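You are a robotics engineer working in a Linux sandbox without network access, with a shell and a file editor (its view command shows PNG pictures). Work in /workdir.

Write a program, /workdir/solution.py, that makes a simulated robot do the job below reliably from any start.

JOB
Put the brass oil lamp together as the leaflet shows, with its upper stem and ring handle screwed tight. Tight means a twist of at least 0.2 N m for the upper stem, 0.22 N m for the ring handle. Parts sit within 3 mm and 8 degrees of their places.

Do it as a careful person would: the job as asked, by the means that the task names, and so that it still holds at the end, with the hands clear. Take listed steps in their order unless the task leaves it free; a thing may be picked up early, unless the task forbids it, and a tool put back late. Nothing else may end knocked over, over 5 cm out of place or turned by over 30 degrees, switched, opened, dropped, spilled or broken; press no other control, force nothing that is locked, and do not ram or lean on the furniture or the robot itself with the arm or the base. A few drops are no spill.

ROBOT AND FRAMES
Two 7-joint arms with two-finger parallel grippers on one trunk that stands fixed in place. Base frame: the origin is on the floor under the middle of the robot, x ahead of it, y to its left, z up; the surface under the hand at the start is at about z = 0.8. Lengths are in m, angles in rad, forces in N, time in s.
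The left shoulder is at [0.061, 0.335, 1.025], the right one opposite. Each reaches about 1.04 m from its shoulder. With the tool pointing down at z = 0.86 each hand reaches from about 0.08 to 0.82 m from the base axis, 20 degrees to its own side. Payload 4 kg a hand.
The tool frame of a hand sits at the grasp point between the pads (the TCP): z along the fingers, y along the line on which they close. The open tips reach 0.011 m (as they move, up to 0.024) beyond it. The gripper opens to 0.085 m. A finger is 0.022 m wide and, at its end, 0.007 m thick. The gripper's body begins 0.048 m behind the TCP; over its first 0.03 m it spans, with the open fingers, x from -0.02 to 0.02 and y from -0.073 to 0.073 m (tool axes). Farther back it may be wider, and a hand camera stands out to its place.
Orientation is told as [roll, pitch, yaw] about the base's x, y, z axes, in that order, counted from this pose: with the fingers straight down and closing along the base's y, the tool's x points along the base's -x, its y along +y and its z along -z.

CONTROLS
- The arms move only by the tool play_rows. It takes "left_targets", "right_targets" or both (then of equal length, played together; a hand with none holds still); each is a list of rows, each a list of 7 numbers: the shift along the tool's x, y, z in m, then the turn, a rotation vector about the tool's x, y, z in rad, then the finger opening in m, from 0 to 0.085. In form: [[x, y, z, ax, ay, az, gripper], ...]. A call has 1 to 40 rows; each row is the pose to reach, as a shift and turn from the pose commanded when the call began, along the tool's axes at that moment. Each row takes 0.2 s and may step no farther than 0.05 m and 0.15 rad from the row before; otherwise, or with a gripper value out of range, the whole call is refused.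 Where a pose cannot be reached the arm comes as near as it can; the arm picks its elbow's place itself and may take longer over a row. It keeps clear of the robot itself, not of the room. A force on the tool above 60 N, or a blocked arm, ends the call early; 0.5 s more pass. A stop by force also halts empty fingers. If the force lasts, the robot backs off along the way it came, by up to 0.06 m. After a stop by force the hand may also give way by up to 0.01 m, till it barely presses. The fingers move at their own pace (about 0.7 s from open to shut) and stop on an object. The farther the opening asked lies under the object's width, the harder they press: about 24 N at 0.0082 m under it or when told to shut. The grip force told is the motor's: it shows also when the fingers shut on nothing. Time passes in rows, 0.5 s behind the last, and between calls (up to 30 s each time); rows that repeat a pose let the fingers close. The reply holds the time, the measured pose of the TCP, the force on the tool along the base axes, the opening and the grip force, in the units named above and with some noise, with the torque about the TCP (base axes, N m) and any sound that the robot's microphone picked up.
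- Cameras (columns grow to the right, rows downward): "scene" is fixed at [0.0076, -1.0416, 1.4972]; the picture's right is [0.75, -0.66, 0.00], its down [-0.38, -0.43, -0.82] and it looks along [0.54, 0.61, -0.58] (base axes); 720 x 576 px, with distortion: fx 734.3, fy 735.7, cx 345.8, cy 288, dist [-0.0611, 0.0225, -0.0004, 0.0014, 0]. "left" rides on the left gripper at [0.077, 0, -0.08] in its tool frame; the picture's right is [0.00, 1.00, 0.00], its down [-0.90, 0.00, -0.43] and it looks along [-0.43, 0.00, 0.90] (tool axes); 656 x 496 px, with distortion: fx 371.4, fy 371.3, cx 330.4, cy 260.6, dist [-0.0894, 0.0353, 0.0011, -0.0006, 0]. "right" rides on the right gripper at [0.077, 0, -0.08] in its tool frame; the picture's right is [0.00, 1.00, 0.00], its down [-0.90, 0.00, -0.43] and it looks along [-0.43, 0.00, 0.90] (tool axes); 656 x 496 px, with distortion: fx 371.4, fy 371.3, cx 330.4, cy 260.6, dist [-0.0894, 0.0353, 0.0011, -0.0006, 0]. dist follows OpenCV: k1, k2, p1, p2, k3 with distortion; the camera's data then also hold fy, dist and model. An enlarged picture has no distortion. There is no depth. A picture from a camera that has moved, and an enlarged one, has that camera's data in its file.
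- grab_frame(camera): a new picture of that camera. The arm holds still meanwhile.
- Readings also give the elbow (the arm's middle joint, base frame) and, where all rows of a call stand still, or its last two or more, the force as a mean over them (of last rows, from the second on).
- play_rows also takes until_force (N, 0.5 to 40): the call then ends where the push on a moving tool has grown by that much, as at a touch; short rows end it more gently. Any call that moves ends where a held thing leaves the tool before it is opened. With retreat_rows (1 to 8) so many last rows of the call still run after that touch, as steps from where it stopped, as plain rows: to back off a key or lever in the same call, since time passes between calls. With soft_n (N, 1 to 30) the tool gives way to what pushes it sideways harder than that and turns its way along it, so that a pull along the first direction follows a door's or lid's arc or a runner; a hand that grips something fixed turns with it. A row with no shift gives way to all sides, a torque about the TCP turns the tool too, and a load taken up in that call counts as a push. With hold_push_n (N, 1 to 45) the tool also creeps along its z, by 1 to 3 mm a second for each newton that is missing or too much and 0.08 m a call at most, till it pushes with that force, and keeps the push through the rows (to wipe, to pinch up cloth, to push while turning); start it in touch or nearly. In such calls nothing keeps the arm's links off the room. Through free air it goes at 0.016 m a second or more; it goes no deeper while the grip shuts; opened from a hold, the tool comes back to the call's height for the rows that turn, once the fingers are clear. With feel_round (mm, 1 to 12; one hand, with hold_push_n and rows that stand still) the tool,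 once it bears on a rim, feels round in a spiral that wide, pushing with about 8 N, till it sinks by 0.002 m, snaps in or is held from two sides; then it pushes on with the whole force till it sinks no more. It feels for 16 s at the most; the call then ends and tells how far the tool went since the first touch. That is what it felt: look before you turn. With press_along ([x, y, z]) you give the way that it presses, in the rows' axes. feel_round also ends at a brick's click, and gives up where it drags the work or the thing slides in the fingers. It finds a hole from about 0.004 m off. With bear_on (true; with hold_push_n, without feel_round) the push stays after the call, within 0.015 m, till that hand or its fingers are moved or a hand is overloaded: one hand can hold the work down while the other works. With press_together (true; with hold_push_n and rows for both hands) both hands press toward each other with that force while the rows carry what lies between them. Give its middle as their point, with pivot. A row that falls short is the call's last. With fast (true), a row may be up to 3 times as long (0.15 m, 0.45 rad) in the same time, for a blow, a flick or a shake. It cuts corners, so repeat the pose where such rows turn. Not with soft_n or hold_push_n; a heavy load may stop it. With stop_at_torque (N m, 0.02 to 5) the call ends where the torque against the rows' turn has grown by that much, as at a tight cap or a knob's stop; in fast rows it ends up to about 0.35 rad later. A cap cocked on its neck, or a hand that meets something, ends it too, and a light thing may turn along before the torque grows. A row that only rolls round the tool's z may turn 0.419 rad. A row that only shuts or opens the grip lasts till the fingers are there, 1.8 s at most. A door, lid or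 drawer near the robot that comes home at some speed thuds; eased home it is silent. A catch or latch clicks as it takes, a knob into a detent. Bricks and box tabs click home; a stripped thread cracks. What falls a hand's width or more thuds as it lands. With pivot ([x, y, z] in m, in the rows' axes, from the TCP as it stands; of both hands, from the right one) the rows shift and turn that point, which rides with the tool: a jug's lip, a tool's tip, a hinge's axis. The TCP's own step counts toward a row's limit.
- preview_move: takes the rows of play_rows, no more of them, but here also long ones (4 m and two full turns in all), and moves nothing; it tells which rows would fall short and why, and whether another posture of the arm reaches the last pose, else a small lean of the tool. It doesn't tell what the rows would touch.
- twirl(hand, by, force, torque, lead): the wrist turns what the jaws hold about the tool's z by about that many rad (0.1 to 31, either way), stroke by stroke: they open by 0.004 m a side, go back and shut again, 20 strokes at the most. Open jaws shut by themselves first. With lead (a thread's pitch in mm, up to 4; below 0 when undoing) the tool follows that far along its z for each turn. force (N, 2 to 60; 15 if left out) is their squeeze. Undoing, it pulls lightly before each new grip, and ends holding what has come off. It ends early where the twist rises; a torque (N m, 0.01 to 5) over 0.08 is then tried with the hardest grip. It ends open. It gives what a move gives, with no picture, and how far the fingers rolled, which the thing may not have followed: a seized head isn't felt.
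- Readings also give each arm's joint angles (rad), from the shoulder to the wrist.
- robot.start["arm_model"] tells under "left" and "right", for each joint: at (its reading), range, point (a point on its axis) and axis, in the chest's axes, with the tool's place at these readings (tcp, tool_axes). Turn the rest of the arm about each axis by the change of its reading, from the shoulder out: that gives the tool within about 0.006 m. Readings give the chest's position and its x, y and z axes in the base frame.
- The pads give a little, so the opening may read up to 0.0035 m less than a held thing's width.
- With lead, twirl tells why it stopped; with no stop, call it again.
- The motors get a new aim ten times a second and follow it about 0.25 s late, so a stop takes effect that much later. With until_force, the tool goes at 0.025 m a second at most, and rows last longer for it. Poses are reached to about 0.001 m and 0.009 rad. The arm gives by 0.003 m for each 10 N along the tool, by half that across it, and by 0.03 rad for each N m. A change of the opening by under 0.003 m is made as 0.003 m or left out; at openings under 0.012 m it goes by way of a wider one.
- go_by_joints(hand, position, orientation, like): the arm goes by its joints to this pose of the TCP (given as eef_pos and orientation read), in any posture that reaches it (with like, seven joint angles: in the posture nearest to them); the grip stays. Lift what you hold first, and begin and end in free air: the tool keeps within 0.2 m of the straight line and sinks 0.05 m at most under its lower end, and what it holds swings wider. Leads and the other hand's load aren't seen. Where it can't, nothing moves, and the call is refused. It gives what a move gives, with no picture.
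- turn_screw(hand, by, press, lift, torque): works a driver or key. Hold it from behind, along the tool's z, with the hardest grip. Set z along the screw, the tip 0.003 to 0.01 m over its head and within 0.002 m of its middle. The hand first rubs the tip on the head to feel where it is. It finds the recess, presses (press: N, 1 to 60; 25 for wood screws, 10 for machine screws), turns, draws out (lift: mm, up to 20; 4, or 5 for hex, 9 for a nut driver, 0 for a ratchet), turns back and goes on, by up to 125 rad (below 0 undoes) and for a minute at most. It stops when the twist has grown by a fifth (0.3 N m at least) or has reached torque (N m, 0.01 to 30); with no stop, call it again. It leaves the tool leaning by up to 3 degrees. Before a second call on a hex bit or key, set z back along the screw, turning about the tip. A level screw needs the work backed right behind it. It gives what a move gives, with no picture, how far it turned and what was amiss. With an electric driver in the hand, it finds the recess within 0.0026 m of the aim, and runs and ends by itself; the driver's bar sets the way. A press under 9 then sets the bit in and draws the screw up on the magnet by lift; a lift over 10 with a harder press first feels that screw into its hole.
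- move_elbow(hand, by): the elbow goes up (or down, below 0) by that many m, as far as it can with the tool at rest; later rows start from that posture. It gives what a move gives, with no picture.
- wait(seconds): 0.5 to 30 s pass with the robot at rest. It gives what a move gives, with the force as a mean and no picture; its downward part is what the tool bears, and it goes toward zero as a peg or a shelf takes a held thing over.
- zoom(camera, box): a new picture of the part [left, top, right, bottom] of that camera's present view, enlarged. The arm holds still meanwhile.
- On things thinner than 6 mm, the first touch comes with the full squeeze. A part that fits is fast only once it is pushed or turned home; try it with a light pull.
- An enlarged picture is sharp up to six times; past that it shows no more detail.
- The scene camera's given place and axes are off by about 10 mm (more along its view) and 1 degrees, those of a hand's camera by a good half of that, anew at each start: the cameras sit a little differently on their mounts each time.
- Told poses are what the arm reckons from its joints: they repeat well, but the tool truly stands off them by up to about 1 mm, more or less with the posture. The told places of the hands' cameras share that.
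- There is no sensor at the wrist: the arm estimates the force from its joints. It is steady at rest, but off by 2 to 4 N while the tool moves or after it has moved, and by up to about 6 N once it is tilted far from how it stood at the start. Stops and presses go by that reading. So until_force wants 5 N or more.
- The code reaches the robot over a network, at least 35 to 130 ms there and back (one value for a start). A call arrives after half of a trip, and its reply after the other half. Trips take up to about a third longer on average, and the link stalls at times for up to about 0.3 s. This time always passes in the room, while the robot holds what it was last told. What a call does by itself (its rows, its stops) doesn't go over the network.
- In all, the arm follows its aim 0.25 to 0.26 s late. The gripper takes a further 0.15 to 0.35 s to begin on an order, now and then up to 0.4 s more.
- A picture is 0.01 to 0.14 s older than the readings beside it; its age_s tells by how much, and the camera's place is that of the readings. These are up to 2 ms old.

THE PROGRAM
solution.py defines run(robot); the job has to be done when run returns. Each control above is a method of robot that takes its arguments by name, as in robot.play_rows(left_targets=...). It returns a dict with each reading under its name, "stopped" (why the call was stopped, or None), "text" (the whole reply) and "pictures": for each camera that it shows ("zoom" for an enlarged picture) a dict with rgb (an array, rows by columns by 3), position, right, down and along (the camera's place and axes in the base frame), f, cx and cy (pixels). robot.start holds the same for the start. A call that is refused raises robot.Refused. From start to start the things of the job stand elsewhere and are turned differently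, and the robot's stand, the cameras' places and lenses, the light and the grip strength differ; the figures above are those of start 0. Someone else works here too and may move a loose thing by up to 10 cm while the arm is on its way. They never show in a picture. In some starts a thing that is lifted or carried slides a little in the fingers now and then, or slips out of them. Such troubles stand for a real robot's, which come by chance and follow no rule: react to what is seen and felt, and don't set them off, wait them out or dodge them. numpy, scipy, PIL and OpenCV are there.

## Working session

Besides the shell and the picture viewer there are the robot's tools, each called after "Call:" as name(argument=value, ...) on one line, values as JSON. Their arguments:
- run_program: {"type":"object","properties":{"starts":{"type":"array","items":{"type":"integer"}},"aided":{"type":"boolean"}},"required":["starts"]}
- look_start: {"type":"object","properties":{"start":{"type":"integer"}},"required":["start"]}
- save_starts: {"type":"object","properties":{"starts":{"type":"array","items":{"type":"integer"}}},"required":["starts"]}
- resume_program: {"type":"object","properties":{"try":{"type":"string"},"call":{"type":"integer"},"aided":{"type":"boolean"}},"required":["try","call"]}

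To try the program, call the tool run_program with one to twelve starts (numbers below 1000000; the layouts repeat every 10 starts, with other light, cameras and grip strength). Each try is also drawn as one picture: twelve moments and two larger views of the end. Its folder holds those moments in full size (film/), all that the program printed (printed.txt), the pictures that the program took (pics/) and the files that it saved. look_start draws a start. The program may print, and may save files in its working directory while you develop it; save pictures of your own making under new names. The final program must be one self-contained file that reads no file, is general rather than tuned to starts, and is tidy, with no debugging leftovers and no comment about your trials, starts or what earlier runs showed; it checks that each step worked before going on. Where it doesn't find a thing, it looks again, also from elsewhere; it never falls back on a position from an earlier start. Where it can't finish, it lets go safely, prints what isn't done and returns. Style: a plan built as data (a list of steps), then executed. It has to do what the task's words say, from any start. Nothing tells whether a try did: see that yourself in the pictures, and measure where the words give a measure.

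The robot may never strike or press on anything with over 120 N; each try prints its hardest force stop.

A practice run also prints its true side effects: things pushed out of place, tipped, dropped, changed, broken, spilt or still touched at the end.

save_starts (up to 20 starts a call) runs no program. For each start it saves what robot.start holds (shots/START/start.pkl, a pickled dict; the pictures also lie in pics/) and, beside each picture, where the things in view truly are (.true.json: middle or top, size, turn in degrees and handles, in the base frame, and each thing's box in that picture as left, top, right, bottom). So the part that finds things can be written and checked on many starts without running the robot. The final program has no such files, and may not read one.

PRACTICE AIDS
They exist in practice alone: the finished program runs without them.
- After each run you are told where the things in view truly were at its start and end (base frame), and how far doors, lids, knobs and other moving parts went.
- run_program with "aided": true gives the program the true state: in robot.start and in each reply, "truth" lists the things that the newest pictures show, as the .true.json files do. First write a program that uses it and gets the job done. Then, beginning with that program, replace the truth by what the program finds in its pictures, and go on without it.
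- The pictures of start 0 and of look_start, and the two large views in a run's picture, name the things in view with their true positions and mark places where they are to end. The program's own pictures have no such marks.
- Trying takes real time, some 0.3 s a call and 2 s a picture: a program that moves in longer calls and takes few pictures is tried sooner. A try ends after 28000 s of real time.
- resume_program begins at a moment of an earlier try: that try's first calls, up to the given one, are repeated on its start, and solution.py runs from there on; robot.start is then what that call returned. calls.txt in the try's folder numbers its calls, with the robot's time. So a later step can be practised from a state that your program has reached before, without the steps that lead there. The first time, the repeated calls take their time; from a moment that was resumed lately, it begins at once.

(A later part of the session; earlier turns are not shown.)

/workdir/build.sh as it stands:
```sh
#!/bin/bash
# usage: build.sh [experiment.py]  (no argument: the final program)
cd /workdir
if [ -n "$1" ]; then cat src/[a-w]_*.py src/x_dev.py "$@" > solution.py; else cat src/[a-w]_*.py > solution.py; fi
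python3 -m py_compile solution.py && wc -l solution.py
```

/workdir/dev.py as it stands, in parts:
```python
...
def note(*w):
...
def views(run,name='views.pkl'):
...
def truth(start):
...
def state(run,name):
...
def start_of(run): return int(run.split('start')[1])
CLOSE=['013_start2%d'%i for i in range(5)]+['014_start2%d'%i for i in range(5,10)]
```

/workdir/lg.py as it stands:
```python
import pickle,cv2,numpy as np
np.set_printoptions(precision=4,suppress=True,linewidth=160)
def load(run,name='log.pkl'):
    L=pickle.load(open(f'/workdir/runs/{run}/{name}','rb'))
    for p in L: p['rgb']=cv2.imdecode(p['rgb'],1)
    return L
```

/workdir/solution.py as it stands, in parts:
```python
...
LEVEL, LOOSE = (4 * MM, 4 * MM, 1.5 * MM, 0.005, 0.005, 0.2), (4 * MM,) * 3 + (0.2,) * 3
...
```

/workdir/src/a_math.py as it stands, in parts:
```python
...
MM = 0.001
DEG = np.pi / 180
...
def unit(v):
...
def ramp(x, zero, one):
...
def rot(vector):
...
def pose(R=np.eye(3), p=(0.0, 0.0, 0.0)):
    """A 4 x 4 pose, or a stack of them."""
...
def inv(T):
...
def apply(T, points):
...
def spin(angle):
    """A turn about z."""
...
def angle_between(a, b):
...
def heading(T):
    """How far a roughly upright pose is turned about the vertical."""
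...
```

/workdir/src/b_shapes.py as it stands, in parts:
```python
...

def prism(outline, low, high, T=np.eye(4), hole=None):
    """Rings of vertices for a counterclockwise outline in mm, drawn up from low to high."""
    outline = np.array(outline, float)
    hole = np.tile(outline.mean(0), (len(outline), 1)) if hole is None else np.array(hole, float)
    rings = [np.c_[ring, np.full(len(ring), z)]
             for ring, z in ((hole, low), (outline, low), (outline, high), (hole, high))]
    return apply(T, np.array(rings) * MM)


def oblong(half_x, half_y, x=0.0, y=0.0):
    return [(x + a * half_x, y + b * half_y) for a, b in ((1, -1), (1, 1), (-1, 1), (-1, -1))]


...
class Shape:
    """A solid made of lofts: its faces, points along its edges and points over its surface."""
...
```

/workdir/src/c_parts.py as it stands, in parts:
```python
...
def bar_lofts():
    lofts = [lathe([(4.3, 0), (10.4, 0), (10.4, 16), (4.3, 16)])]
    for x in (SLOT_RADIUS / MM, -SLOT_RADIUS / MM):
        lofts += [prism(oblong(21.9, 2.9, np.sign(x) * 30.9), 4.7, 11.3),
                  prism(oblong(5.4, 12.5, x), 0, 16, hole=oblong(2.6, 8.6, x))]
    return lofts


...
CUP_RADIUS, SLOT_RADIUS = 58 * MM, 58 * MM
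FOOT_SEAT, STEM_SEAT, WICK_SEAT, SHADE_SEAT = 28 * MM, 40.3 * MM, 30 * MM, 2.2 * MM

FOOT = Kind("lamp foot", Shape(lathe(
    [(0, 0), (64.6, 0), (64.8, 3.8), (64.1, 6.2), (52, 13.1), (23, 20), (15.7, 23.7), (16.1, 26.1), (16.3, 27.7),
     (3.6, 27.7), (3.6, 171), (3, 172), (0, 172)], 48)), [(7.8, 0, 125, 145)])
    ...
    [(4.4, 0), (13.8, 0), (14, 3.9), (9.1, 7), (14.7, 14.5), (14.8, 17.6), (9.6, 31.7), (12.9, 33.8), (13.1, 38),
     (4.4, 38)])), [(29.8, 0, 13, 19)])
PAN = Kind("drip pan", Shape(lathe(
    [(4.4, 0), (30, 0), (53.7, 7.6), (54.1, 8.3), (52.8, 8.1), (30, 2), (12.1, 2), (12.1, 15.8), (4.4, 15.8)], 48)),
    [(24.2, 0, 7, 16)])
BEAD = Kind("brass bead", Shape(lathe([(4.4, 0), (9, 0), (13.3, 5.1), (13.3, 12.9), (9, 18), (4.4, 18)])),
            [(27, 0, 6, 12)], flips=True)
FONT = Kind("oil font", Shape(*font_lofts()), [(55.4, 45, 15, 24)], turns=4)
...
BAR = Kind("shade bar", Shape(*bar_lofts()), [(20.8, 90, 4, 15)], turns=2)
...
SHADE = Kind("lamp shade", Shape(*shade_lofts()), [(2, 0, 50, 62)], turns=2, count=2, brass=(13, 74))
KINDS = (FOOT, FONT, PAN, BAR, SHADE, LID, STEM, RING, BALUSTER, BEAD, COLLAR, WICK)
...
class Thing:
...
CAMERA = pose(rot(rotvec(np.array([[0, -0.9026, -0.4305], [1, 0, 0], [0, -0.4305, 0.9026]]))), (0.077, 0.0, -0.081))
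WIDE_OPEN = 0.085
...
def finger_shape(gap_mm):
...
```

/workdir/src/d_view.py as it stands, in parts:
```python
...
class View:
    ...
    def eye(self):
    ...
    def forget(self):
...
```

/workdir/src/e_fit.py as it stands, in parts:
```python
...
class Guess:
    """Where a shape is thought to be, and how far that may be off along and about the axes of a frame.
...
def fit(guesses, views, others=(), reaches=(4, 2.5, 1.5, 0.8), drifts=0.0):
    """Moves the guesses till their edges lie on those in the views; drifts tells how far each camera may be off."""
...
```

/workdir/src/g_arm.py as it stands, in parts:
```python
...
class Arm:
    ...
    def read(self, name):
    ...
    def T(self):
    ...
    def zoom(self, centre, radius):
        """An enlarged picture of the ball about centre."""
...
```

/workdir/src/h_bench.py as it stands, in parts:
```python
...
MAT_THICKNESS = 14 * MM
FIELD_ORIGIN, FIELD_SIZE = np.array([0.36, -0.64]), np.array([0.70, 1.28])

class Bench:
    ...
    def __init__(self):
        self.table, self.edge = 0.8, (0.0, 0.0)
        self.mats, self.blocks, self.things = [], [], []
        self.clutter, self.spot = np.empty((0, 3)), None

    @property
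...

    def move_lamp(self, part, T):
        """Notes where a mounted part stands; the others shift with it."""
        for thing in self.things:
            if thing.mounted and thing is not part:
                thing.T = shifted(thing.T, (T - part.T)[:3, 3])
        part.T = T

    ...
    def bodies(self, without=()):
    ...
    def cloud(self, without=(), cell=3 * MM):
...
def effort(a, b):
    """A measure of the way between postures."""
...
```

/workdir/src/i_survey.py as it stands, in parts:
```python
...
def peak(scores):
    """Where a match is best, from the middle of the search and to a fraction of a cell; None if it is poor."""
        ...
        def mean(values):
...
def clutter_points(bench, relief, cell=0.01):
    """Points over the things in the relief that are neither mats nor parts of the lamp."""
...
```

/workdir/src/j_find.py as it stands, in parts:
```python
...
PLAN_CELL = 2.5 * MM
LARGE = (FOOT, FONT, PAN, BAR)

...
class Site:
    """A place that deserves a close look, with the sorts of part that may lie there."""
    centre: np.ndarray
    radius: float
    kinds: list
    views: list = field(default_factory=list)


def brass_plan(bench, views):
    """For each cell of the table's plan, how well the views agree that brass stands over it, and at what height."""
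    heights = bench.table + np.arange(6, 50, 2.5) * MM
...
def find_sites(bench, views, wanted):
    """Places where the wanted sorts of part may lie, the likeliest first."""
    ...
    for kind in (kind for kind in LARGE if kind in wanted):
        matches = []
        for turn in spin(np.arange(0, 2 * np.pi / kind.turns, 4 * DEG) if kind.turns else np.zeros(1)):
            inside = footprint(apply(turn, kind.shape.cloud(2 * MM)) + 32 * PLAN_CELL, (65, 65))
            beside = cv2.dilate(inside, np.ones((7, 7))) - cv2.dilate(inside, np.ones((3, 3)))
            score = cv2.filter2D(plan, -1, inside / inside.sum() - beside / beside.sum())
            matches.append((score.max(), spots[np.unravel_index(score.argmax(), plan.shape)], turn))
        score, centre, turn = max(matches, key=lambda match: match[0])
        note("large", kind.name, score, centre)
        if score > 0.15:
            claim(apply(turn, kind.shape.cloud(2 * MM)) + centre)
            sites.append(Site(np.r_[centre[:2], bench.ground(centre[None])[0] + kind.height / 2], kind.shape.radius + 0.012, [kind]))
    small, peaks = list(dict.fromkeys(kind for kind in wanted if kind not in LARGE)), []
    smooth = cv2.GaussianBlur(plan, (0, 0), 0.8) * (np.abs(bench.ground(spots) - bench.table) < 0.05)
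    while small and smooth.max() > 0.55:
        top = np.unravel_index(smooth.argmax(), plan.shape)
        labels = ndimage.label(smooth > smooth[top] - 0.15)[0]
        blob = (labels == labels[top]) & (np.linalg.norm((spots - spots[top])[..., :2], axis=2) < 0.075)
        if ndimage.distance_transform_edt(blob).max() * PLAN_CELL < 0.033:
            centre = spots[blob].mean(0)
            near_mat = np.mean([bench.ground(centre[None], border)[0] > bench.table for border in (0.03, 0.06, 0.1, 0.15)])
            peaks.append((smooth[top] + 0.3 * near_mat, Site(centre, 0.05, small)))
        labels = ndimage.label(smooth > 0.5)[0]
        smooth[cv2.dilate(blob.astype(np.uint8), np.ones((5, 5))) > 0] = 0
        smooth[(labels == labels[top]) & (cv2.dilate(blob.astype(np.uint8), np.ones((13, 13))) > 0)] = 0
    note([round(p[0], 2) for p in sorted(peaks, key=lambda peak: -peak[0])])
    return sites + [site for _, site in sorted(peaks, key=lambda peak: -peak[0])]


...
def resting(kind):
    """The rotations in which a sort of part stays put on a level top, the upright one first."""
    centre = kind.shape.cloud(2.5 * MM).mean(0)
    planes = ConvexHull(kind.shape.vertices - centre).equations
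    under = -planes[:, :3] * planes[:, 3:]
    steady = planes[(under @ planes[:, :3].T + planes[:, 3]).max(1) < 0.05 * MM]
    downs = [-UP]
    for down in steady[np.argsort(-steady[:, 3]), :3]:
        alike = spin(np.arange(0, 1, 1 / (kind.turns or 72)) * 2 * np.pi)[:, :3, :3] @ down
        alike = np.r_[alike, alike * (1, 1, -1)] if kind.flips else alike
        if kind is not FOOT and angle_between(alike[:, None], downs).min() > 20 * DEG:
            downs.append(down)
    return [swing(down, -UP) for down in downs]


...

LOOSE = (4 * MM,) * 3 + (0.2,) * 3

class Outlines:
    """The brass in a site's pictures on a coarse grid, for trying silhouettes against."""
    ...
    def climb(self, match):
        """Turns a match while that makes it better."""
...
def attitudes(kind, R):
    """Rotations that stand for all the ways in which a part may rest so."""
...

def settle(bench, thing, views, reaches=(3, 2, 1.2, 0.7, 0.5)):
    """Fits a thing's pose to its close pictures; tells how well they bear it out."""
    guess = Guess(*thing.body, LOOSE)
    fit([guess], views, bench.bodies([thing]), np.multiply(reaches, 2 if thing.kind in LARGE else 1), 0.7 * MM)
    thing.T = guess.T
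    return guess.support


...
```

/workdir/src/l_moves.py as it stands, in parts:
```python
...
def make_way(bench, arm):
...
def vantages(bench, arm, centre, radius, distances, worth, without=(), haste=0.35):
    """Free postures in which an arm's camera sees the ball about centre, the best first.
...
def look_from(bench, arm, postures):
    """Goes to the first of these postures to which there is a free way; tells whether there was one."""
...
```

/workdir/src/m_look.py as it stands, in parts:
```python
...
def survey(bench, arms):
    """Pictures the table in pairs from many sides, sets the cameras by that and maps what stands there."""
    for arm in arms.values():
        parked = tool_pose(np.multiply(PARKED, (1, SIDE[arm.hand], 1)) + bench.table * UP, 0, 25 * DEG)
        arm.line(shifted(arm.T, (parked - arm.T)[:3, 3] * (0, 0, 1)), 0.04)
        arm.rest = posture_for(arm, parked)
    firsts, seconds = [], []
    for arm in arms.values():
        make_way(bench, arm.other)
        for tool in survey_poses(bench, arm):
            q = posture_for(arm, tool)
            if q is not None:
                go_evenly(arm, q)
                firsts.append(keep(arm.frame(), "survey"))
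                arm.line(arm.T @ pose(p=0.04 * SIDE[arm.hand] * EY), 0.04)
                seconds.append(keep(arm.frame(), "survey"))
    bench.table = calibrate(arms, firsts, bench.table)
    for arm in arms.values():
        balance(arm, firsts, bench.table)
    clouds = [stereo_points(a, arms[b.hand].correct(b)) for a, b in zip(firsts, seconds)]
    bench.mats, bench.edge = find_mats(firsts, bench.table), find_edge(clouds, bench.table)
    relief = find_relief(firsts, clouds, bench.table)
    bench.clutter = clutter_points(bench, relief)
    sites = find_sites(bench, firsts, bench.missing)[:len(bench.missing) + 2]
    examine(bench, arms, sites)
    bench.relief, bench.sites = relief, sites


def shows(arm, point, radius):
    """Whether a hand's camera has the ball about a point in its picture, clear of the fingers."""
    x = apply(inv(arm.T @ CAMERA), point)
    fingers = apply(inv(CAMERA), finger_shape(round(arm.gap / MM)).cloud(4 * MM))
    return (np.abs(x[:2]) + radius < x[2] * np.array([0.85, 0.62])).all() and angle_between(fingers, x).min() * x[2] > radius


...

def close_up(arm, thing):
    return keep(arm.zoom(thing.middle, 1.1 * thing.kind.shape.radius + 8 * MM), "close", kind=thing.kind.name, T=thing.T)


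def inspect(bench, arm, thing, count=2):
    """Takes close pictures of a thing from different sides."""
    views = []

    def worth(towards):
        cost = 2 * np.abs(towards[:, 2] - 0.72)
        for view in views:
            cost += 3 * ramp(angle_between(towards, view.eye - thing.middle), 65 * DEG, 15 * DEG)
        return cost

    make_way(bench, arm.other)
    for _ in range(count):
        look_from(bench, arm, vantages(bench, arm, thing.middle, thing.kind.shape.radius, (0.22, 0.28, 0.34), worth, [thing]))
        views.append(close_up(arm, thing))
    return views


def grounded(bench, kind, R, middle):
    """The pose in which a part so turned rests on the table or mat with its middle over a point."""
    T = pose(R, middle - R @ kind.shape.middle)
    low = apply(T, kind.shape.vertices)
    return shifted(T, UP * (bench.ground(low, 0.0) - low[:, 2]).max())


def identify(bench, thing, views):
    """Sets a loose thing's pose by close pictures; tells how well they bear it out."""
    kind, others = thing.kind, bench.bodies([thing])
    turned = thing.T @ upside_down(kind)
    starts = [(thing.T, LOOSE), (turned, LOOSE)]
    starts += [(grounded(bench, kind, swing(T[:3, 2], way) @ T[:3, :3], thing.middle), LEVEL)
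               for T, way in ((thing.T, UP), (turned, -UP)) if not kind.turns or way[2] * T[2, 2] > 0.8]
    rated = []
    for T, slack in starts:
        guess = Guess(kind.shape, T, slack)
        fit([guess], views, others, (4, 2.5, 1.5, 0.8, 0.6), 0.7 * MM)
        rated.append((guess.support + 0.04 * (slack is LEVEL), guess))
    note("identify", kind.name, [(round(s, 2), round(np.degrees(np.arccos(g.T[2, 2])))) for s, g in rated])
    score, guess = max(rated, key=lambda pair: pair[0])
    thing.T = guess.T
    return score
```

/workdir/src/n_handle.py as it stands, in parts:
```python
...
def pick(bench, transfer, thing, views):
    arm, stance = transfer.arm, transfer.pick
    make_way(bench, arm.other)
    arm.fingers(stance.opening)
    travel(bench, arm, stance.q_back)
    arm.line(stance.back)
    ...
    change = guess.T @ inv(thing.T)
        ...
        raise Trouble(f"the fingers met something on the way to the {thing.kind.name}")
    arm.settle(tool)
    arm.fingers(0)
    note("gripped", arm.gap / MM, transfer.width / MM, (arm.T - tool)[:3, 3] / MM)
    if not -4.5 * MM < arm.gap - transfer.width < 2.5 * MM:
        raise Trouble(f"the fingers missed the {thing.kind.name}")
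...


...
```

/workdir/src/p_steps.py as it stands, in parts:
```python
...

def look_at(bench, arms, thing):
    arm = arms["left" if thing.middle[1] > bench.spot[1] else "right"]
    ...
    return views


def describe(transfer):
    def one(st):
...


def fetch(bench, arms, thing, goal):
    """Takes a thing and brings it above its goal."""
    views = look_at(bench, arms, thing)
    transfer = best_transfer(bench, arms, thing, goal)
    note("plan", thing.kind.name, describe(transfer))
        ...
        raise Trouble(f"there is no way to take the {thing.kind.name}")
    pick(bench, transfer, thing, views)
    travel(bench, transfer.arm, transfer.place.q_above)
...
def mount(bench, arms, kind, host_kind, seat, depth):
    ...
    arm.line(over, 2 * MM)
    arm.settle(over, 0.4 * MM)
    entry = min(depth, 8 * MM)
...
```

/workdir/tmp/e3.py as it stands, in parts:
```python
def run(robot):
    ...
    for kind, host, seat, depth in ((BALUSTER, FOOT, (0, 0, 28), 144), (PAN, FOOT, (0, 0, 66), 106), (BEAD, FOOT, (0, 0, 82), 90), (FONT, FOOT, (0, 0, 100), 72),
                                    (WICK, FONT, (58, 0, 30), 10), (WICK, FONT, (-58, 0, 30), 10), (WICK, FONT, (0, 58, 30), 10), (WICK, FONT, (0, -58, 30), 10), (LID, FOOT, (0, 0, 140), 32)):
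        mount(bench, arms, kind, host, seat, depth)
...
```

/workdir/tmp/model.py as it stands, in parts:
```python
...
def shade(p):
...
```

View /workdir/tmp/o.png

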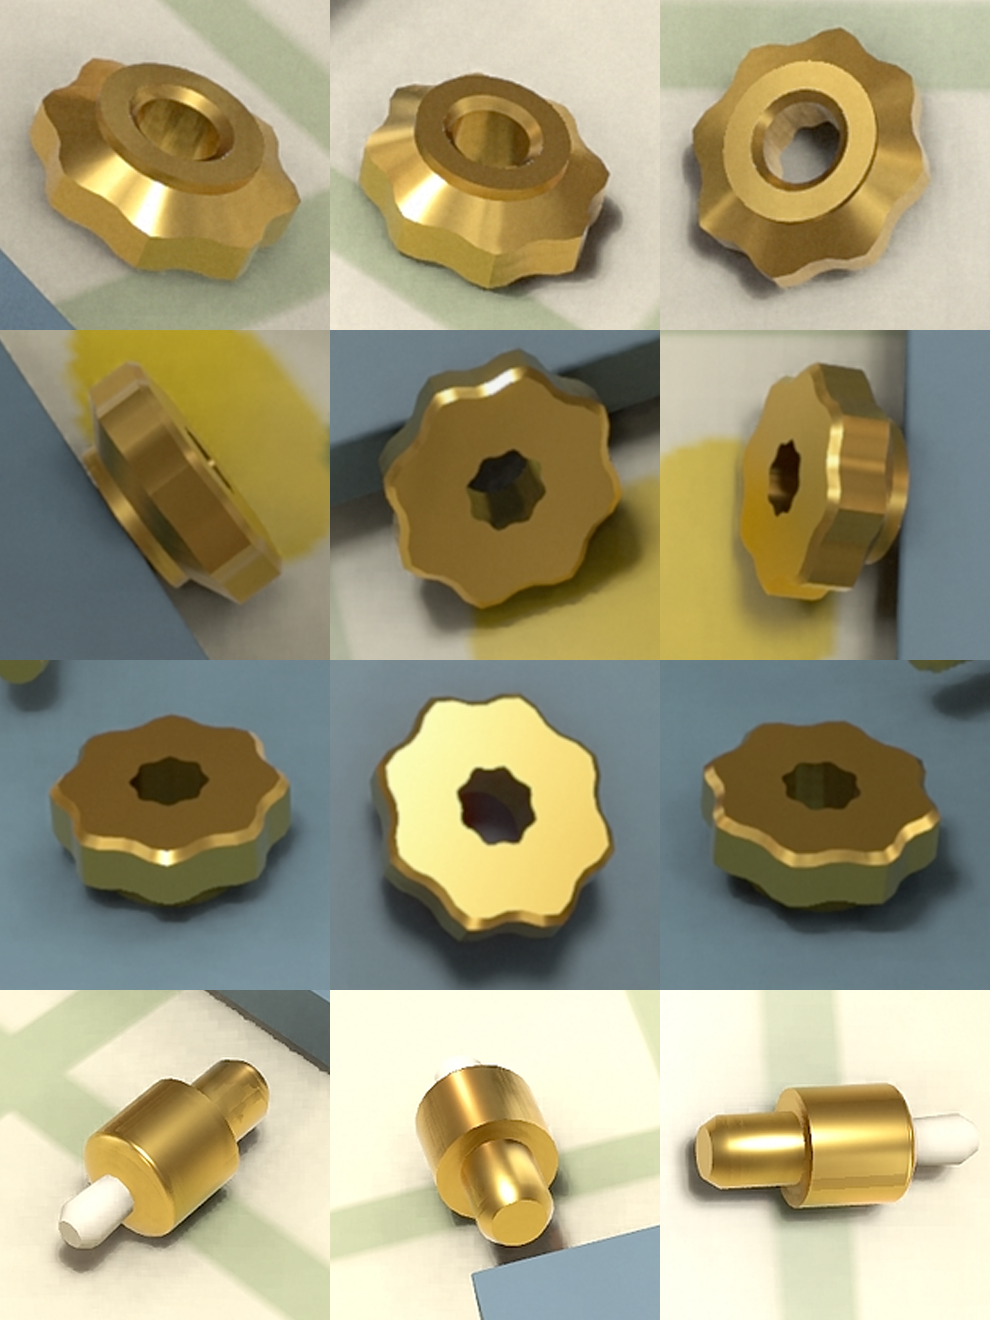

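```bash
cd /workdir && sed -i '$d' tmp/t17.py && echo "mont(ims,'tmp/o.png',6)" >> tmp/t17.py && python3 -m tmp.t17
```

```text
(no output)
```

View /workdir/tmp/o.png

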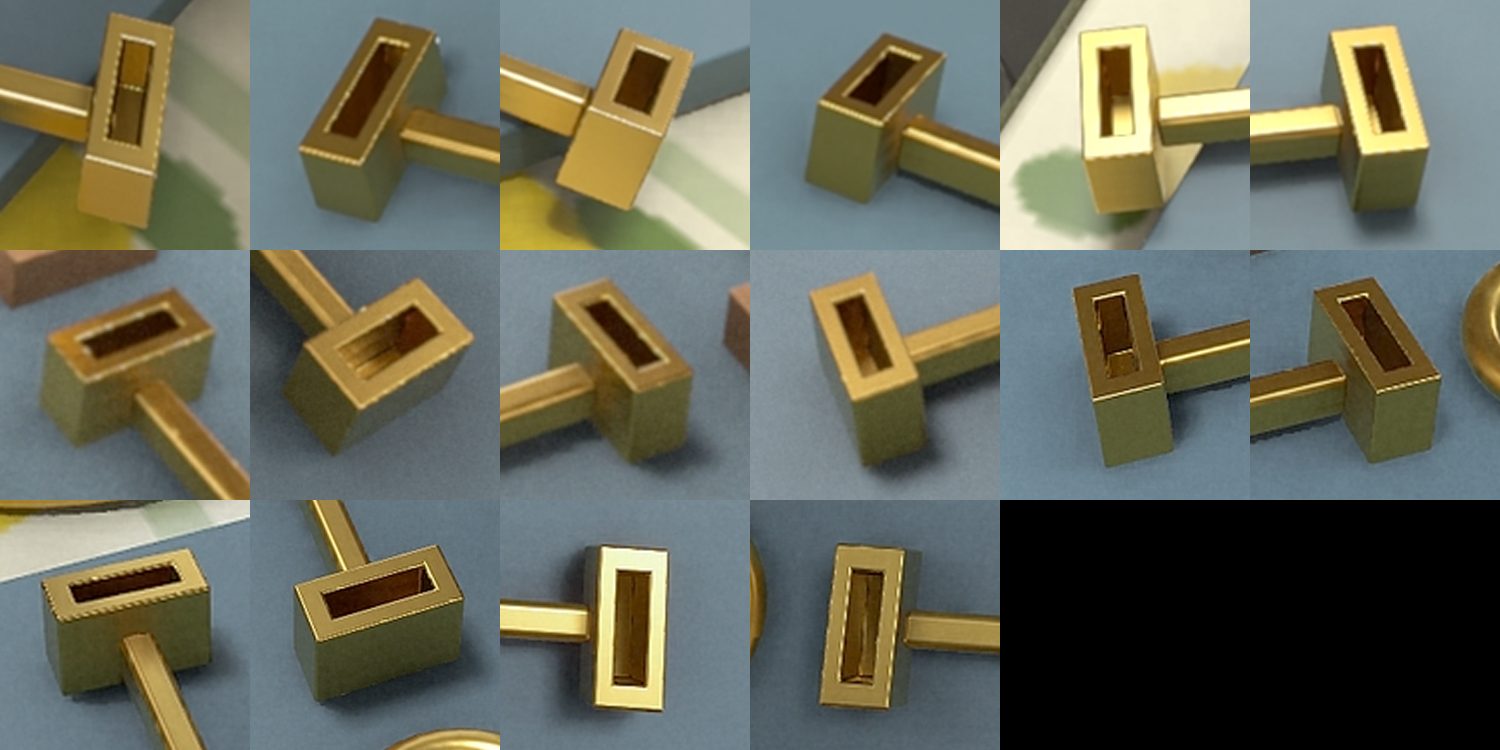

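```bash
cd /workdir && python3 - <<'E'
s=open('src/b_shapes.py').read()
a=s.index('def prism');b=s.index('def oblong')
s=s[:a]+'''def prism(outline, low, high, T=np.eye(4), pocket=None):
    """Rings of vertices for a counterclockwise outline in mm, drawn up from low to high; pocket is (outline, floor)."""
    middle = np.tile(np.mean(outline, 0), (len(outline), 1))
    top = [(pocket[0], high), pocket, (middle, pocket[1])] if pocket else [(middle, high)]
    rings = [np.c_[ring, np.full(len(ring), z)] for ring, z in ((middle, low), (outline, low), (outline, high), *top)]
    return apply(T, np.array(rings) * MM)


'''+s[b:]
open('src/b_shapes.py','w').write(s)
s=open('src/c_parts.py').read()
s=s.replace("hole=oblong(2.6, 8.6, x))","pocket=(oblong(2.6, 8.6, x), SHADE_SEAT / MM))")
open('src/c_parts.py','w').write(s)

s=open('src/j_find.py').read()
s=s.replace("LARGE = (FOOT, FONT, PAN, BAR)","LARGE = (PAN, FOOT, FONT, BAR)")
a=s.index('def settle(')
s=s[:a]+'''def settled(bench, kind, T, views, slack, without=()):
    """A guess at a part's pose, fitted to its close pictures."""
    guess = Guess(kind.shape, T, slack)
    fit([guess], views, bench.bodies(without), np.multiply((3, 2, 1.2, 0.7, 0.5), 2 if kind in LARGE else 1), 0.7 * MM)
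    return guess


def recognise(bench, site):
    """The missing part that best explains a site's pictures and how well they bear it out, or (None, 0)."""
    kinds = [kind for kind in site.kinds if kind in bench.missing]
    if len(site.views) < 2 or not kinds:
        return None, 0.0
    outlines, level, free = Outlines(bench, site), [], []
    for kind, R in ((kind, R) for kind in kinds for R in resting(kind)):
        tried = sorted((outlines.match(kind, R, site.centre) for R in attitudes(kind, R)), key=lambda match: -match.area)
        level += tried[:1] + [match for match in tried if angle_between(match.R[:, 2], tried[0].R[:, 2]) > 120 * DEG][:1]
    most = max(100, *(match.area for match in level))
    for match in sorted((outlines.climb(match) for match in level if match.area > 0.55 * most), key=lambda match: -match.area):
        if not any(other.kind is match.kind and angle_between(other.R[:, 2], match.R[:, 2]) < 12 * DEG for other in free):
            free.append(match)
    free = [match for match in free if match.area > 0.7 * free[0].area][:8]
    rated = []
    for match in free + [match for match in level if match.area > 0.5 * most and any(match.kind is other.kind for other in free)]:
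        on_end = abs(match.R[2, 2]) > 0.9999
        guess = settled(bench, match.kind, pose(match.R, match.middle - match.R @ match.kind.shape.middle), site.views,
                        LEVEL if on_end else LOOSE)
        evidence = (guess.borne.sum() - 0.3 * guess.shown.sum()) * (1 + 0.1 * on_end + 0.1 * (guess.T[2, 2] > 0.8))
        rated.append((evidence, guess.support, Thing(match.kind, guess.T, views=site.views)))
    for view in site.views:
        view.forget()
    site.rated = rated
    _, support, thing = max(rated, key=lambda entry: entry[0], default=(0, 0.0, None))
    return thing, support
'''
s=s.replace("LOOSE = (4 * MM,) * 3 + (0.2,) * 3","LOOSE, LEVEL = (4 * MM,) * 3 + (0.2,) * 3, (4 * MM,) * 3 + (0.004, 0.004, 0.2)")
open('src/j_find.py','w').write(s)
E
cat > tmp/t13.py <<'E'
from dev import *
import multiprocessing as mp,io,contextlib,dev
def judge(th,tr):
    c=[t for t in tr if t['name']==th.kind.name];t=min(c,key=lambda t:np.linalg.norm(th.middle-t['centre']))
    tilt=np.degrees(np.arccos(min(1,th.T[2,2])))
    if th.kind in (BEAD,): tilt=min(tilt,180-tilt);t=dict(t,tilt=min(t['tilt'],180-t['tilt']))
    return np.linalg.norm(th.middle-t['centre'])<.004 and abs(tilt-t['tilt'])<7
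def one(run):
  f=io.StringIO()
  with contextlib.redirect_stdout(f):
    b,arms=state(run,'survey');tr=truth(start_of(run));t0=time.time();good=[]
    tree=cKDTree(b.clutter[b.clutter[:,2]>b.table+.1])
    for n,site in enumerate(b.sites):
        site.views=[v for v in site.views if tree.query(np.linspace(site.centre,v.eye,40)[8:])[0].min()>.012]
        site.rated=[];recognise(b,site)
        R=sorted(site.rated,key=lambda p:-p[0])
        near=[t['name'].split()[-1]+'/%d'%t['tilt'] for t in tr if np.linalg.norm(t['centre']-site.centre)<.03]
        wrong=[r for r,s,th in R if not judge(th,tr)]
        if R and judge(R[0][2],tr) and R[0][1]>.55 and R[0][0]*.7>max(wrong,default=0): good.append('%s%.0f-%.0f'%(R[0][2].kind.name.split()[-1][:3],R[0][1]*100,max(wrong+[0])/R[0][0]*100));continue
        print(' ',n,len(site.views),near,*['%s%s/%.0f %.0f(%.2f)'%('*'*int(judge(th,tr)),th.kind.name.split()[-1],np.degrees(np.arccos(min(1,th.T[2,2]))),r*1000,s) for r,s,th in R[:4]])
    print(run,round(time.time()-t0),*good)
  return f.getvalue()
if __name__=='__main__':
  for o in mp.Pool(2).imap(one,[r for r in CLOSE if not sys.argv[1:] or r[-1] in sys.argv[1:]]): print(o,end='')
E
python3 -m tmp.t13
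```

```text
  2 3 ['pan/0'] *pan/0 752(0.80) *pan/0 752(0.80) pan/180 532(0.80) pan/180 532(0.80)
  3 3 ['bar/0'] *bar/0 590(0.62) bar/180 478(0.62) bar/177 379(0.57) bar/89 206(0.45)
  11 3 ['holder/0'] shade/66 -7(0.28) shade/0 -8(0.28) shade/82 -17(0.26) shade/81 -22(0.23)
013_start20 30 foo82-0 fon67-0 ste75-2 han86-0 col62-31 bal88-25 bea86-20 sha69-30 sha67-24 hol69-67 hol73-61 hol71-63 lid87-51 han86-0 han86-0
  2 3 ['pan/19'] *pan/19 627(0.78) pan/161 461(0.80) pan/180 -159(0.15) pan/0 -240(0.14)
  3 3 ['bar/0'] *bar/0 544(0.59) *bar/0 542(0.59) bar/180 449(0.60) bar/179 384(0.59)
  13 3 [] stem/92 -12(0.29) stem/92 -12(0.29)
013_start21 31 foo82-0 fon58-0 sha72-0 ste76-0 lid87-60 bal85-34 sha74-27 col67-33 bea83-28 sha70-25 hol58-12 hol65-62 han85-0 hol68-62 hol68-66
  2 3 ['pan/0'] *pan/0 874(0.88) *pan/0 874(0.88) pan/180 625(0.91) pan/180 625(0.91)
  3 3 ['bar/0'] *bar/0 490(0.55) *bar/0 459(0.54) bar/180 405(0.56) bar/179 337(0.55)
  14 3 ['holder/0'] stem/111 -139(0.13) stem/94 -140(0.13)
  17 3 [] shade/114 -38(0.24) shade/109 -60(0.21) shade/113 -63(0.20) lid/112 -65(0.19)
013_start22 34 foo85-0 fon67-0 lid84-56 han84-0 sha69-28 sha73-44 bea90-21 bal86-26 col67-35 ste66-0 hol68-10 hol78-68 hol73-69 han84-0
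  0 3 [] foot/0 -431(0.11) foot/0 -431(0.11)
  2 3 [] pan/138 -133(0.15) pan/40 -146(0.16) pan/180 -204(0.09) pan/0 -249(0.12)
  3 3 ['bar/0'] *bar/0 341(0.51) *bar/0 341(0.51) bar/180 287(0.52) bar/179 278(0.54)
  4 2 ['stem/65'] baluster/116 26(0.36) bead/89 13(0.35) bead/89 13(0.35) bead/91 13(0.35)
  14 3 ['holder/0'] holder/180 81(0.54) holder/180 81(0.54) *holder/0 38(0.42) *holder/0 38(0.42)
  17 3 [] shade/139 -75(0.15) shade/67 -81(0.14) shade/104 -82(0.15) shade/79 -85(0.15)
013_start23 30 fon68-0 han80-0 lid88-61 sha71-28 bea88-27 sha73-12 bal90-30 hol67-39 hol67-57 hol66-59 col68-49 han81-0
  2 3 ['pan/0'] *pan/0 725(0.78) *pan/0 725(0.78) pan/180 535(0.80) pan/180 486(0.80)
  3 2 ['bar/0'] *bar/0 319(0.57) bar/180 265(0.58) *bar/5 248(0.52) bar/180 244(0.58)
  14 3 ['holder/0'] stem/109 -114(0.16) stem/95 -125(0.14)
  15 3 ['holder/0'] *holder/0 125(0.71) *holder/0 125(0.71) holder/180 91(0.58) holder/179 80(0.58)
  16 3 [] collar/69 11(0.33) collar/124 6(0.31) collar/84 -12(0.27) holder/44 -13(0.26)
  17 3 [] shade/93 -49(0.23) shade/86 -69(0.21) lid/160 -86(0.17) lid/180 -87(0.18)
013_start24 32 foo76-0 fon59-0 ste61-19 lid84-52 han84-0 sha66-22 sha66-29 col63-34 bea83-27 bal80-30 hol66-62 hol67-60
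  1 3 ['font/0'] *font/0 748(0.52) *font/0 748(0.52) font/180 -274(0.18)
  2 3 ['pan/0'] *pan/0 682(0.75) *pan/0 682(0.75) pan/180 526(0.80) pan/180 526(0.80)
  3 3 ['bar/0'] *bar/0 500(0.57) *bar/0 499(0.57) bar/180 382(0.57) bar/180 382(0.57)
  16 2 [] bead/90 -32(0.17) bead/90 -32(0.17) bead/0 -38(0.17) bead/132 -40(0.16)
  17 1 []
014_start25 26 foo76-0 lid84-48 ste68-0 sha64-53 sha64-33 col65-20 bal79-26 hol64-59 bea81-24 hol59-50 ste70-0 hol64-58 hol64-62
  0 3 [] foot/11 -267(0.16) foot/0 -463(0.11)
  2 0 []
  3 3 ['bar/0'] *bar/0 394(0.50) *bar/0 394(0.50) bar/180 342(0.52) bar/180 341(0.52)
  16 3 [] shade/156 -81(0.13) shade/115 -83(0.13) shade/33 -87(0.12) shade/62 -91(0.10)
014_start26 29 fon61-0 ste56-7 lid77-34 han81-0 sha58-20 sha55-41 bea83-29 bal86-30 hol63-54 col63-11 hol60-13 hol63-35 hol68-62 han80-0
  3 3 ['bar/0'] *bar/0 487(0.55) *bar/3 462(0.56) bar/180 402(0.55) bar/167 308(0.53)
  6 3 ['lid/0'] *lid/0 515(0.87) *lid/0 472(0.87) lid/180 361(0.82) lid/180 326(0.82)
  11 3 ['holder/0'] shade/41 -58(0.20) shade/5 -61(0.19) shade/0 -76(0.18) shade/62 -87(0.16)
  14 3 [] shade/43 -71(0.15) shade/79 -73(0.18) shade/86 -73(0.12) shade/24 -78(0.12)
  15 3 ['holder/0'] *holder/0 134(0.74) *holder/2 126(0.75) holder/180 99(0.61) holder/177 83(0.58)
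  16 3 ['holder/0'] shade/102 -7(0.29) shade/63 -13(0.26) shade/81 -23(0.24) shade/110 -30(0.23)
  17 3 []
014_start27 30 foo85-0 fon68-0 pan87-70 ste74-0 han80-18 sha74-23 sha72-30 bea90-33 col66-34 hol66-28 bal87-30
  2 3 ['pan/0'] *pan/0 730(0.78) *pan/0 730(0.78) pan/180 528(0.80) pan/180 479(0.80)
  3 3 ['bar/0'] *bar/0 434(0.53) *bar/0 434(0.53) bar/180 343(0.52) bar/180 343(0.52)
  13 3 ['holder/0'] *holder/0 62(0.49) *holder/1 57(0.49) holder/180 35(0.40) holder/180 35(0.40)
  16 2 [] bead/89 -33(0.16) bead/91 -33(0.16) bead/131 -41(0.15) bead/131 -41(0.15)
  17 1 []
014_start28 30 foo76-0 fon61-0 ste78-0 han87-0 lid87-54 sha67-23 col70-17 sha67-15 bal82-26 bea85-31 hol56-57 hol63-38 hol62-46
  2 3 ['pan/0'] *pan/0 700(0.76) *pan/0 700(0.76) pan/180 534(0.80) pan/180 534(0.80)
  3 3 ['bar/0'] *bar/0 586(0.60) *bar/0 586(0.60) bar/180 473(0.61) bar/180 471(0.60)
  4 2 ['collar/30'] *collar/35 52(0.46) collar/45 40(0.45) bead/135 40(0.49) collar/143 33(0.43)
  17 3 [] shade/37 -71(0.15) shade/116 -77(0.15) shade/60 -79(0.15) shade/156 -80(0.13)
014_start29 28 foo85-0 fon59-0 lid86-57 han86-0 sha74-33 sha75-26 bea81-24 hol63-58 ste67-2 bal86-29 hol65-63 hol71-60 hol67-64 han86-0
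```

```bash
cd /workdir && python3 - <<'E'
s=open('src/j_find.py').read()
s=s.replace('''    under = -planes[:, :3] * planes[:, 3:]
    steady = planes[(under @ planes[:, :3].T + planes[:, 3]).max(1) < 0.05 * MM]
''','''    under = -planes[:, :3] * planes[:, 3:]
    steady = planes[(under @ planes[:, :3].T + planes[:, 3]).max(1) < 0.05 * MM]
    for nudge in rot(np.r_[np.eye(3), -np.eye(3)] * 8 * DEG):
        met = (steady[:, :3] @ nudge @ planes[:, :3].T / -planes[:, 3]).argmax(1)
        steady = steady[angle_between(planes[met, :3], steady[:, :3]) < 35 * DEG]
''')
s=s.replace('''    views: list = field(default_factory=list)


def brass_plan''','''    views: list = field(default_factory=list)
    verdict: tuple = (None, None, 0.0)


def brass_plan''')
s=s.replace("    site.rated = rated\n","    note('rated', site.centre / MM, len(site.views), *[(t.kind.name, np.degrees(np.arccos(min(1, t.T[2, 2]))), e / MM, s) for e, s, t in sorted(rated, key=lambda r: -r[0])[:3]])\n")
s=s.replace('''        note("large", kind.name, score, centre)\n''','')
s=s.replace('''    note([round(p[0], 2) for p in sorted(peaks, key=lambda peak: -peak[0])])\n''','')
s+='''

def verdict(bench, site):
    """What recognise makes of a site; it is asked again only where something has changed."""
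    near = [thing for thing in bench.things if np.linalg.norm(thing.middle - site.centre) < thing.kind.shape.radius + 1.5 * site.radius]
    known, thing, _ = site.verdict
    if known != (len(site.views), near) or (thing and thing.kind not in bench.missing):
        site.verdict = (len(site.views), near), *recognise(bench, site)
    return site.verdict[1:]


def overlaps(bench, thing):
    """Whether a thing would lie in the place of a known one."""
    tree = cKDTree(apply(thing.T, thing.kind.shape.cloud(3 * MM)))
    others = [apply(other.T, other.kind.shape.cloud(3 * MM)) for other in bench.things if other is not thing]
    return any((tree.query(points, distance_upper_bound=0.01)[0] < 2.5 * MM).sum() > 0.2 * min(tree.n, len(points)) for points in others)


def accept(bench, sites):
    """Notes the parts that the pictures of these sites bear out, the clearest first; gives the sites that are left."""
    for least in (0.62, 0.55, 0.5, 0.47):
        for site in list(sites):
            thing, support = verdict(bench, site)
            if support > least and not overlaps(bench, thing):
                bench.add(thing)
                sites = [other for other in sites if other is not site]
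    return sites
'''
open('src/j_find.py','w').write(s)

s=open('src/h_bench.py').read()
s=s.replace('''        self.clutter, self.spot = np.empty((0, 3)), None
''','''        self.clutter, self.spot, self.doubtful = np.empty((0, 3)), None, []
''')
s=s.replace('''    def move_lamp(''','''    def add(self, thing):
        """Notes a part, and the block that holds it if it is a standing shade."""
        self.things.append(thing)
        T = pose(spin(heading(thing.T))[:3, :3], (*thing.T[:2, 3], self.table + MAT_THICKNESS))
        known = any(np.linalg.norm((block - T)[:2, 3]) < 0.01 for _, block in self.blocks)
        if thing.kind is SHADE and thing.T[2, 2] > 0.95 and not known:
            self.blocks.append((SHADE_BLOCK, T))

    def move_lamp(''')
s=s.replace('''FIELD_ORIGIN, FIELD_SIZE''','''SHADE_BLOCK = Shape(prism(oblong(8, 13.5), 0, 13))
FIELD_ORIGIN, FIELD_SIZE''',1)
open('src/h_bench.py','w').write(s)

s=open('src/m_look.py').read()
s=s.replace('''    sites = find_sites(bench, firsts, bench.missing)[:len(bench.missing) + 2]
    examine(bench, arms, sites)
    bench.relief, bench.sites = relief, sites
''','''    take_stock(bench, arms, firsts, 4)
    bench.clutter = clutter_points(bench, relief)


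def take_stock(bench, arms, wide, rounds):
    """Has close looks where wide pictures hint at missing parts, and notes those that are there."""
    seen = []
    for _ in range(rounds):
        sites = [next((old for old in seen if np.linalg.norm(old.centre - site.centre) < 8 * MM and site.kinds[0] in old.kinds), site)
                 for site in find_sites(bench, wide, bench.missing)]
        sites = [site for site in sites if site not in seen or (site.verdict[2] > 0.3 and len(site.views) < 6)]
        sites = sites[:len(bench.missing) + 1]
        note("sites", len(sites), [k.name for k in bench.missing])
        examine(bench, arms, sites)
        seen = accept(bench, sites + [site for site in seen if site not in sites])
        if not bench.missing or not sites:
            break
''')
a=s.index('def shows(');b=s.index('def close_up(')
s=s[:a]+'''def shows(bench, arm, point, radius):
    """Whether a hand's camera has the ball about a point in its picture, clear of the fingers and of tall things."""
    camera = arm.T @ CAMERA
    x = apply(inv(camera), point)
    fingers = apply(inv(CAMERA), finger_shape(round(arm.gap / MM)).cloud(4 * MM))
    tall = bench.clutter[np.linalg.norm(bench.clutter - point, axis=1) > 2 * radius + 0.03]
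    in_the_way = cKDTree(np.linspace(point, camera[:3, 3], 40)).query(tall, distance_upper_bound=0.02)[0] < 0.6 * radius
    return ((np.abs(x[:2]) + radius < x[2] * np.array([0.85, 0.62])).all() and in_the_way.sum() < 6
            and angle_between(fingers, x).min() * x[2] > radius)


def examine(bench, arms, sites):
    """Takes close pictures of each site from sides that are new to it."""
    def novelty(site, towards):
        return np.min([angle_between(towards, view.eye - site.centre) for view in site.views] + [towards[..., 0] + 9], 0)

    middle = np.mean([T[1, 3] for _, T in bench.mats] or [0.0])
    wanted = {site: max(3, len(site.views) + 2) for site in sites}
    for arm in sorted(arms.values(), key=lambda arm: -effort(arm.q, arm.rest)):
        own = [site for site in sites if (site.centre[1] > middle) == (arm.hand == "left")]
        while own := [site for site in own if len(site.views) < wanted[site]]:
            seed = min(own, key=lambda site: (len(site.views), np.linalg.norm(site.centre - np.mean([s.centre for s in own], 0))))
            had = len(seed.views)
            make_way(bench, arm.other)
            arm.fingers(WIDE_OPEN)
            look_from(bench, arm, vantages(
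                bench, arm, seed.centre, 0.04, (0.33, 0.38, 0.28) if len(own) > 2 else (0.26, 0.32, 0.38),
                lambda towards: 2 * np.abs(towards[:, 2] - 0.72) + 4 * ramp(novelty(seed, towards), 65 * DEG, 15 * DEG)))
            for site in own:
                towards = unit((arm.T @ CAMERA)[:3, 3] - site.centre)
                if shows(bench, arm, site.centre, min(0.5 * site.radius, 0.04)) and novelty(site, towards) > 22 * DEG:
                    site.views.append(arm.zoom(site.centre, site.radius))
            own = [site for site in own if site is not seed or len(site.views) > had]


'''+s[b:]
a=s.index('def inspect(');b=s.index('def grounded(');c=s.index('def identify(')
s=s[:a]+s[b:c].rstrip()+'\n'
open('src/m_look.py','w').write(s)
E
cat > tmp/t18.py <<'E'
from dev import *
import dev,multiprocessing as mp
from tmp.t13 import judge
dev.VERBOSE=False
def one(run):
    b,arms=state(run,'survey');tr=truth(start_of(run));t0=time.time()
    tree=cKDTree(b.clutter[b.clutter[:,2]>b.table+.1])
    for site in b.sites: site.views=[v for v in site.views if tree.query(np.linspace(site.centre,v.eye,40)[8:])[0].min()>.012]
    left=accept(b,b.sites)
    return run,round(time.time()-t0),'wrong',[t.kind.name for t in b.things if not judge(t,tr)],'missing',[k.name for k in b.missing],[round(s.verdict[2],2) for s in left]
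if __name__=='__main__':
  print({k.name:[round(float(np.degrees(np.arccos(R[2,2])))) for R in resting(k)] for k in KINDS})
  for o in mp.Pool(2).imap(one,CLOSE): print(*o)
E
python3 -m tmp.t18
```

```text
{'lamp foot': [0], 'oil font': [0, 180], 'drip pan': [0, 180], 'shade bar': [0, 180, 90], 'lamp shade': [0, 91], 'font lid': [0, 180, 133], 'upper stem': [0, 93], 'ring handle': [0, 101], 'baluster': [0, 95, 180], 'brass bead': [0, 50, 90], 'fluted collar': [0, 180, 90], 'wick holder': [0, 90]}
013_start20 56 wrong [] missing [] [0.0, 0.0]
013_start21 47 wrong [] missing [] [0.0, 0.0]
013_start22 39 wrong [] missing [] [0.0, 0.0]
013_start23 43 wrong [] missing ['lamp foot', 'drip pan', 'upper stem'] [np.float64(0.11), np.float64(0.15), np.float64(0.28), 0.0, 0.0]
013_start24 54 wrong [] missing [] [0.0, 0.0]
014_start25 46 wrong [] missing ['ring handle'] [0.0, np.float64(0.14), 0.0]
014_start26 36 wrong [] missing ['lamp foot', 'drip pan'] [np.float64(0.18), 0.0, 0.0, 0.0]
014_start27 41 wrong [] missing [] [0.0, 0.0]
014_start28 41 wrong [] missing [] [0.0, 0.0]
014_start29 35 wrong [] missing ['fluted collar'] [np.float64(0.46), 0.0, np.float64(0.22)]
```

```bash
cd /workdir && python3 - <<'E'
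s=open('src/p_steps.py').read()
a=s.index('def look_at(');b=s.index('def describe(')
s=s[:a]+s[b:]
s=s.replace("    views = look_at(bench, arms, thing)\n","").replace("pick(bench, transfer, thing, views)","pick(bench, transfer, thing, thing.views)")
open('src/p_steps.py','w').write(s)
s=open('src/n_handle.py').read()
s=s.replace("if not -4.5 * MM < arm.gap - transfer.width < 2.5 * MM:","if not -4.5 * MM < arm.gap - transfer.width < 4.5 * MM:")
s=s.replace("    arm.settle(tool)\n    arm.fingers(0)","    arm.fingers(0)")
open('src/n_handle.py','w').write(s)
s=open('src/c_parts.py').read()
s=s.replace("[(29.8, 0, 13, 19)]","[(32.5, 0, 13, 19)]").replace("28 * MM, 40.3 * MM, 30 * MM","28 * MM, 40.3 * MM, 28 * MM")
open('src/c_parts.py','w').write(s)
s=open('tmp/e3.py').read()
s=s.replace(", 30), 10)",", 28), 12)")
open('tmp/e3.py','w').write(s)
E
sed -i 's/    arm.settle(over, 0.4 \* MM)/    note("over", (arm.T - over)[:3, 3] \/ MM, rotvec(arm.T[:3, :3] @ over[:3, :3].T) \/ DEG)/' src/p_steps.py
./build.sh tmp/e3.py
```

```text
2002 solution.py
```

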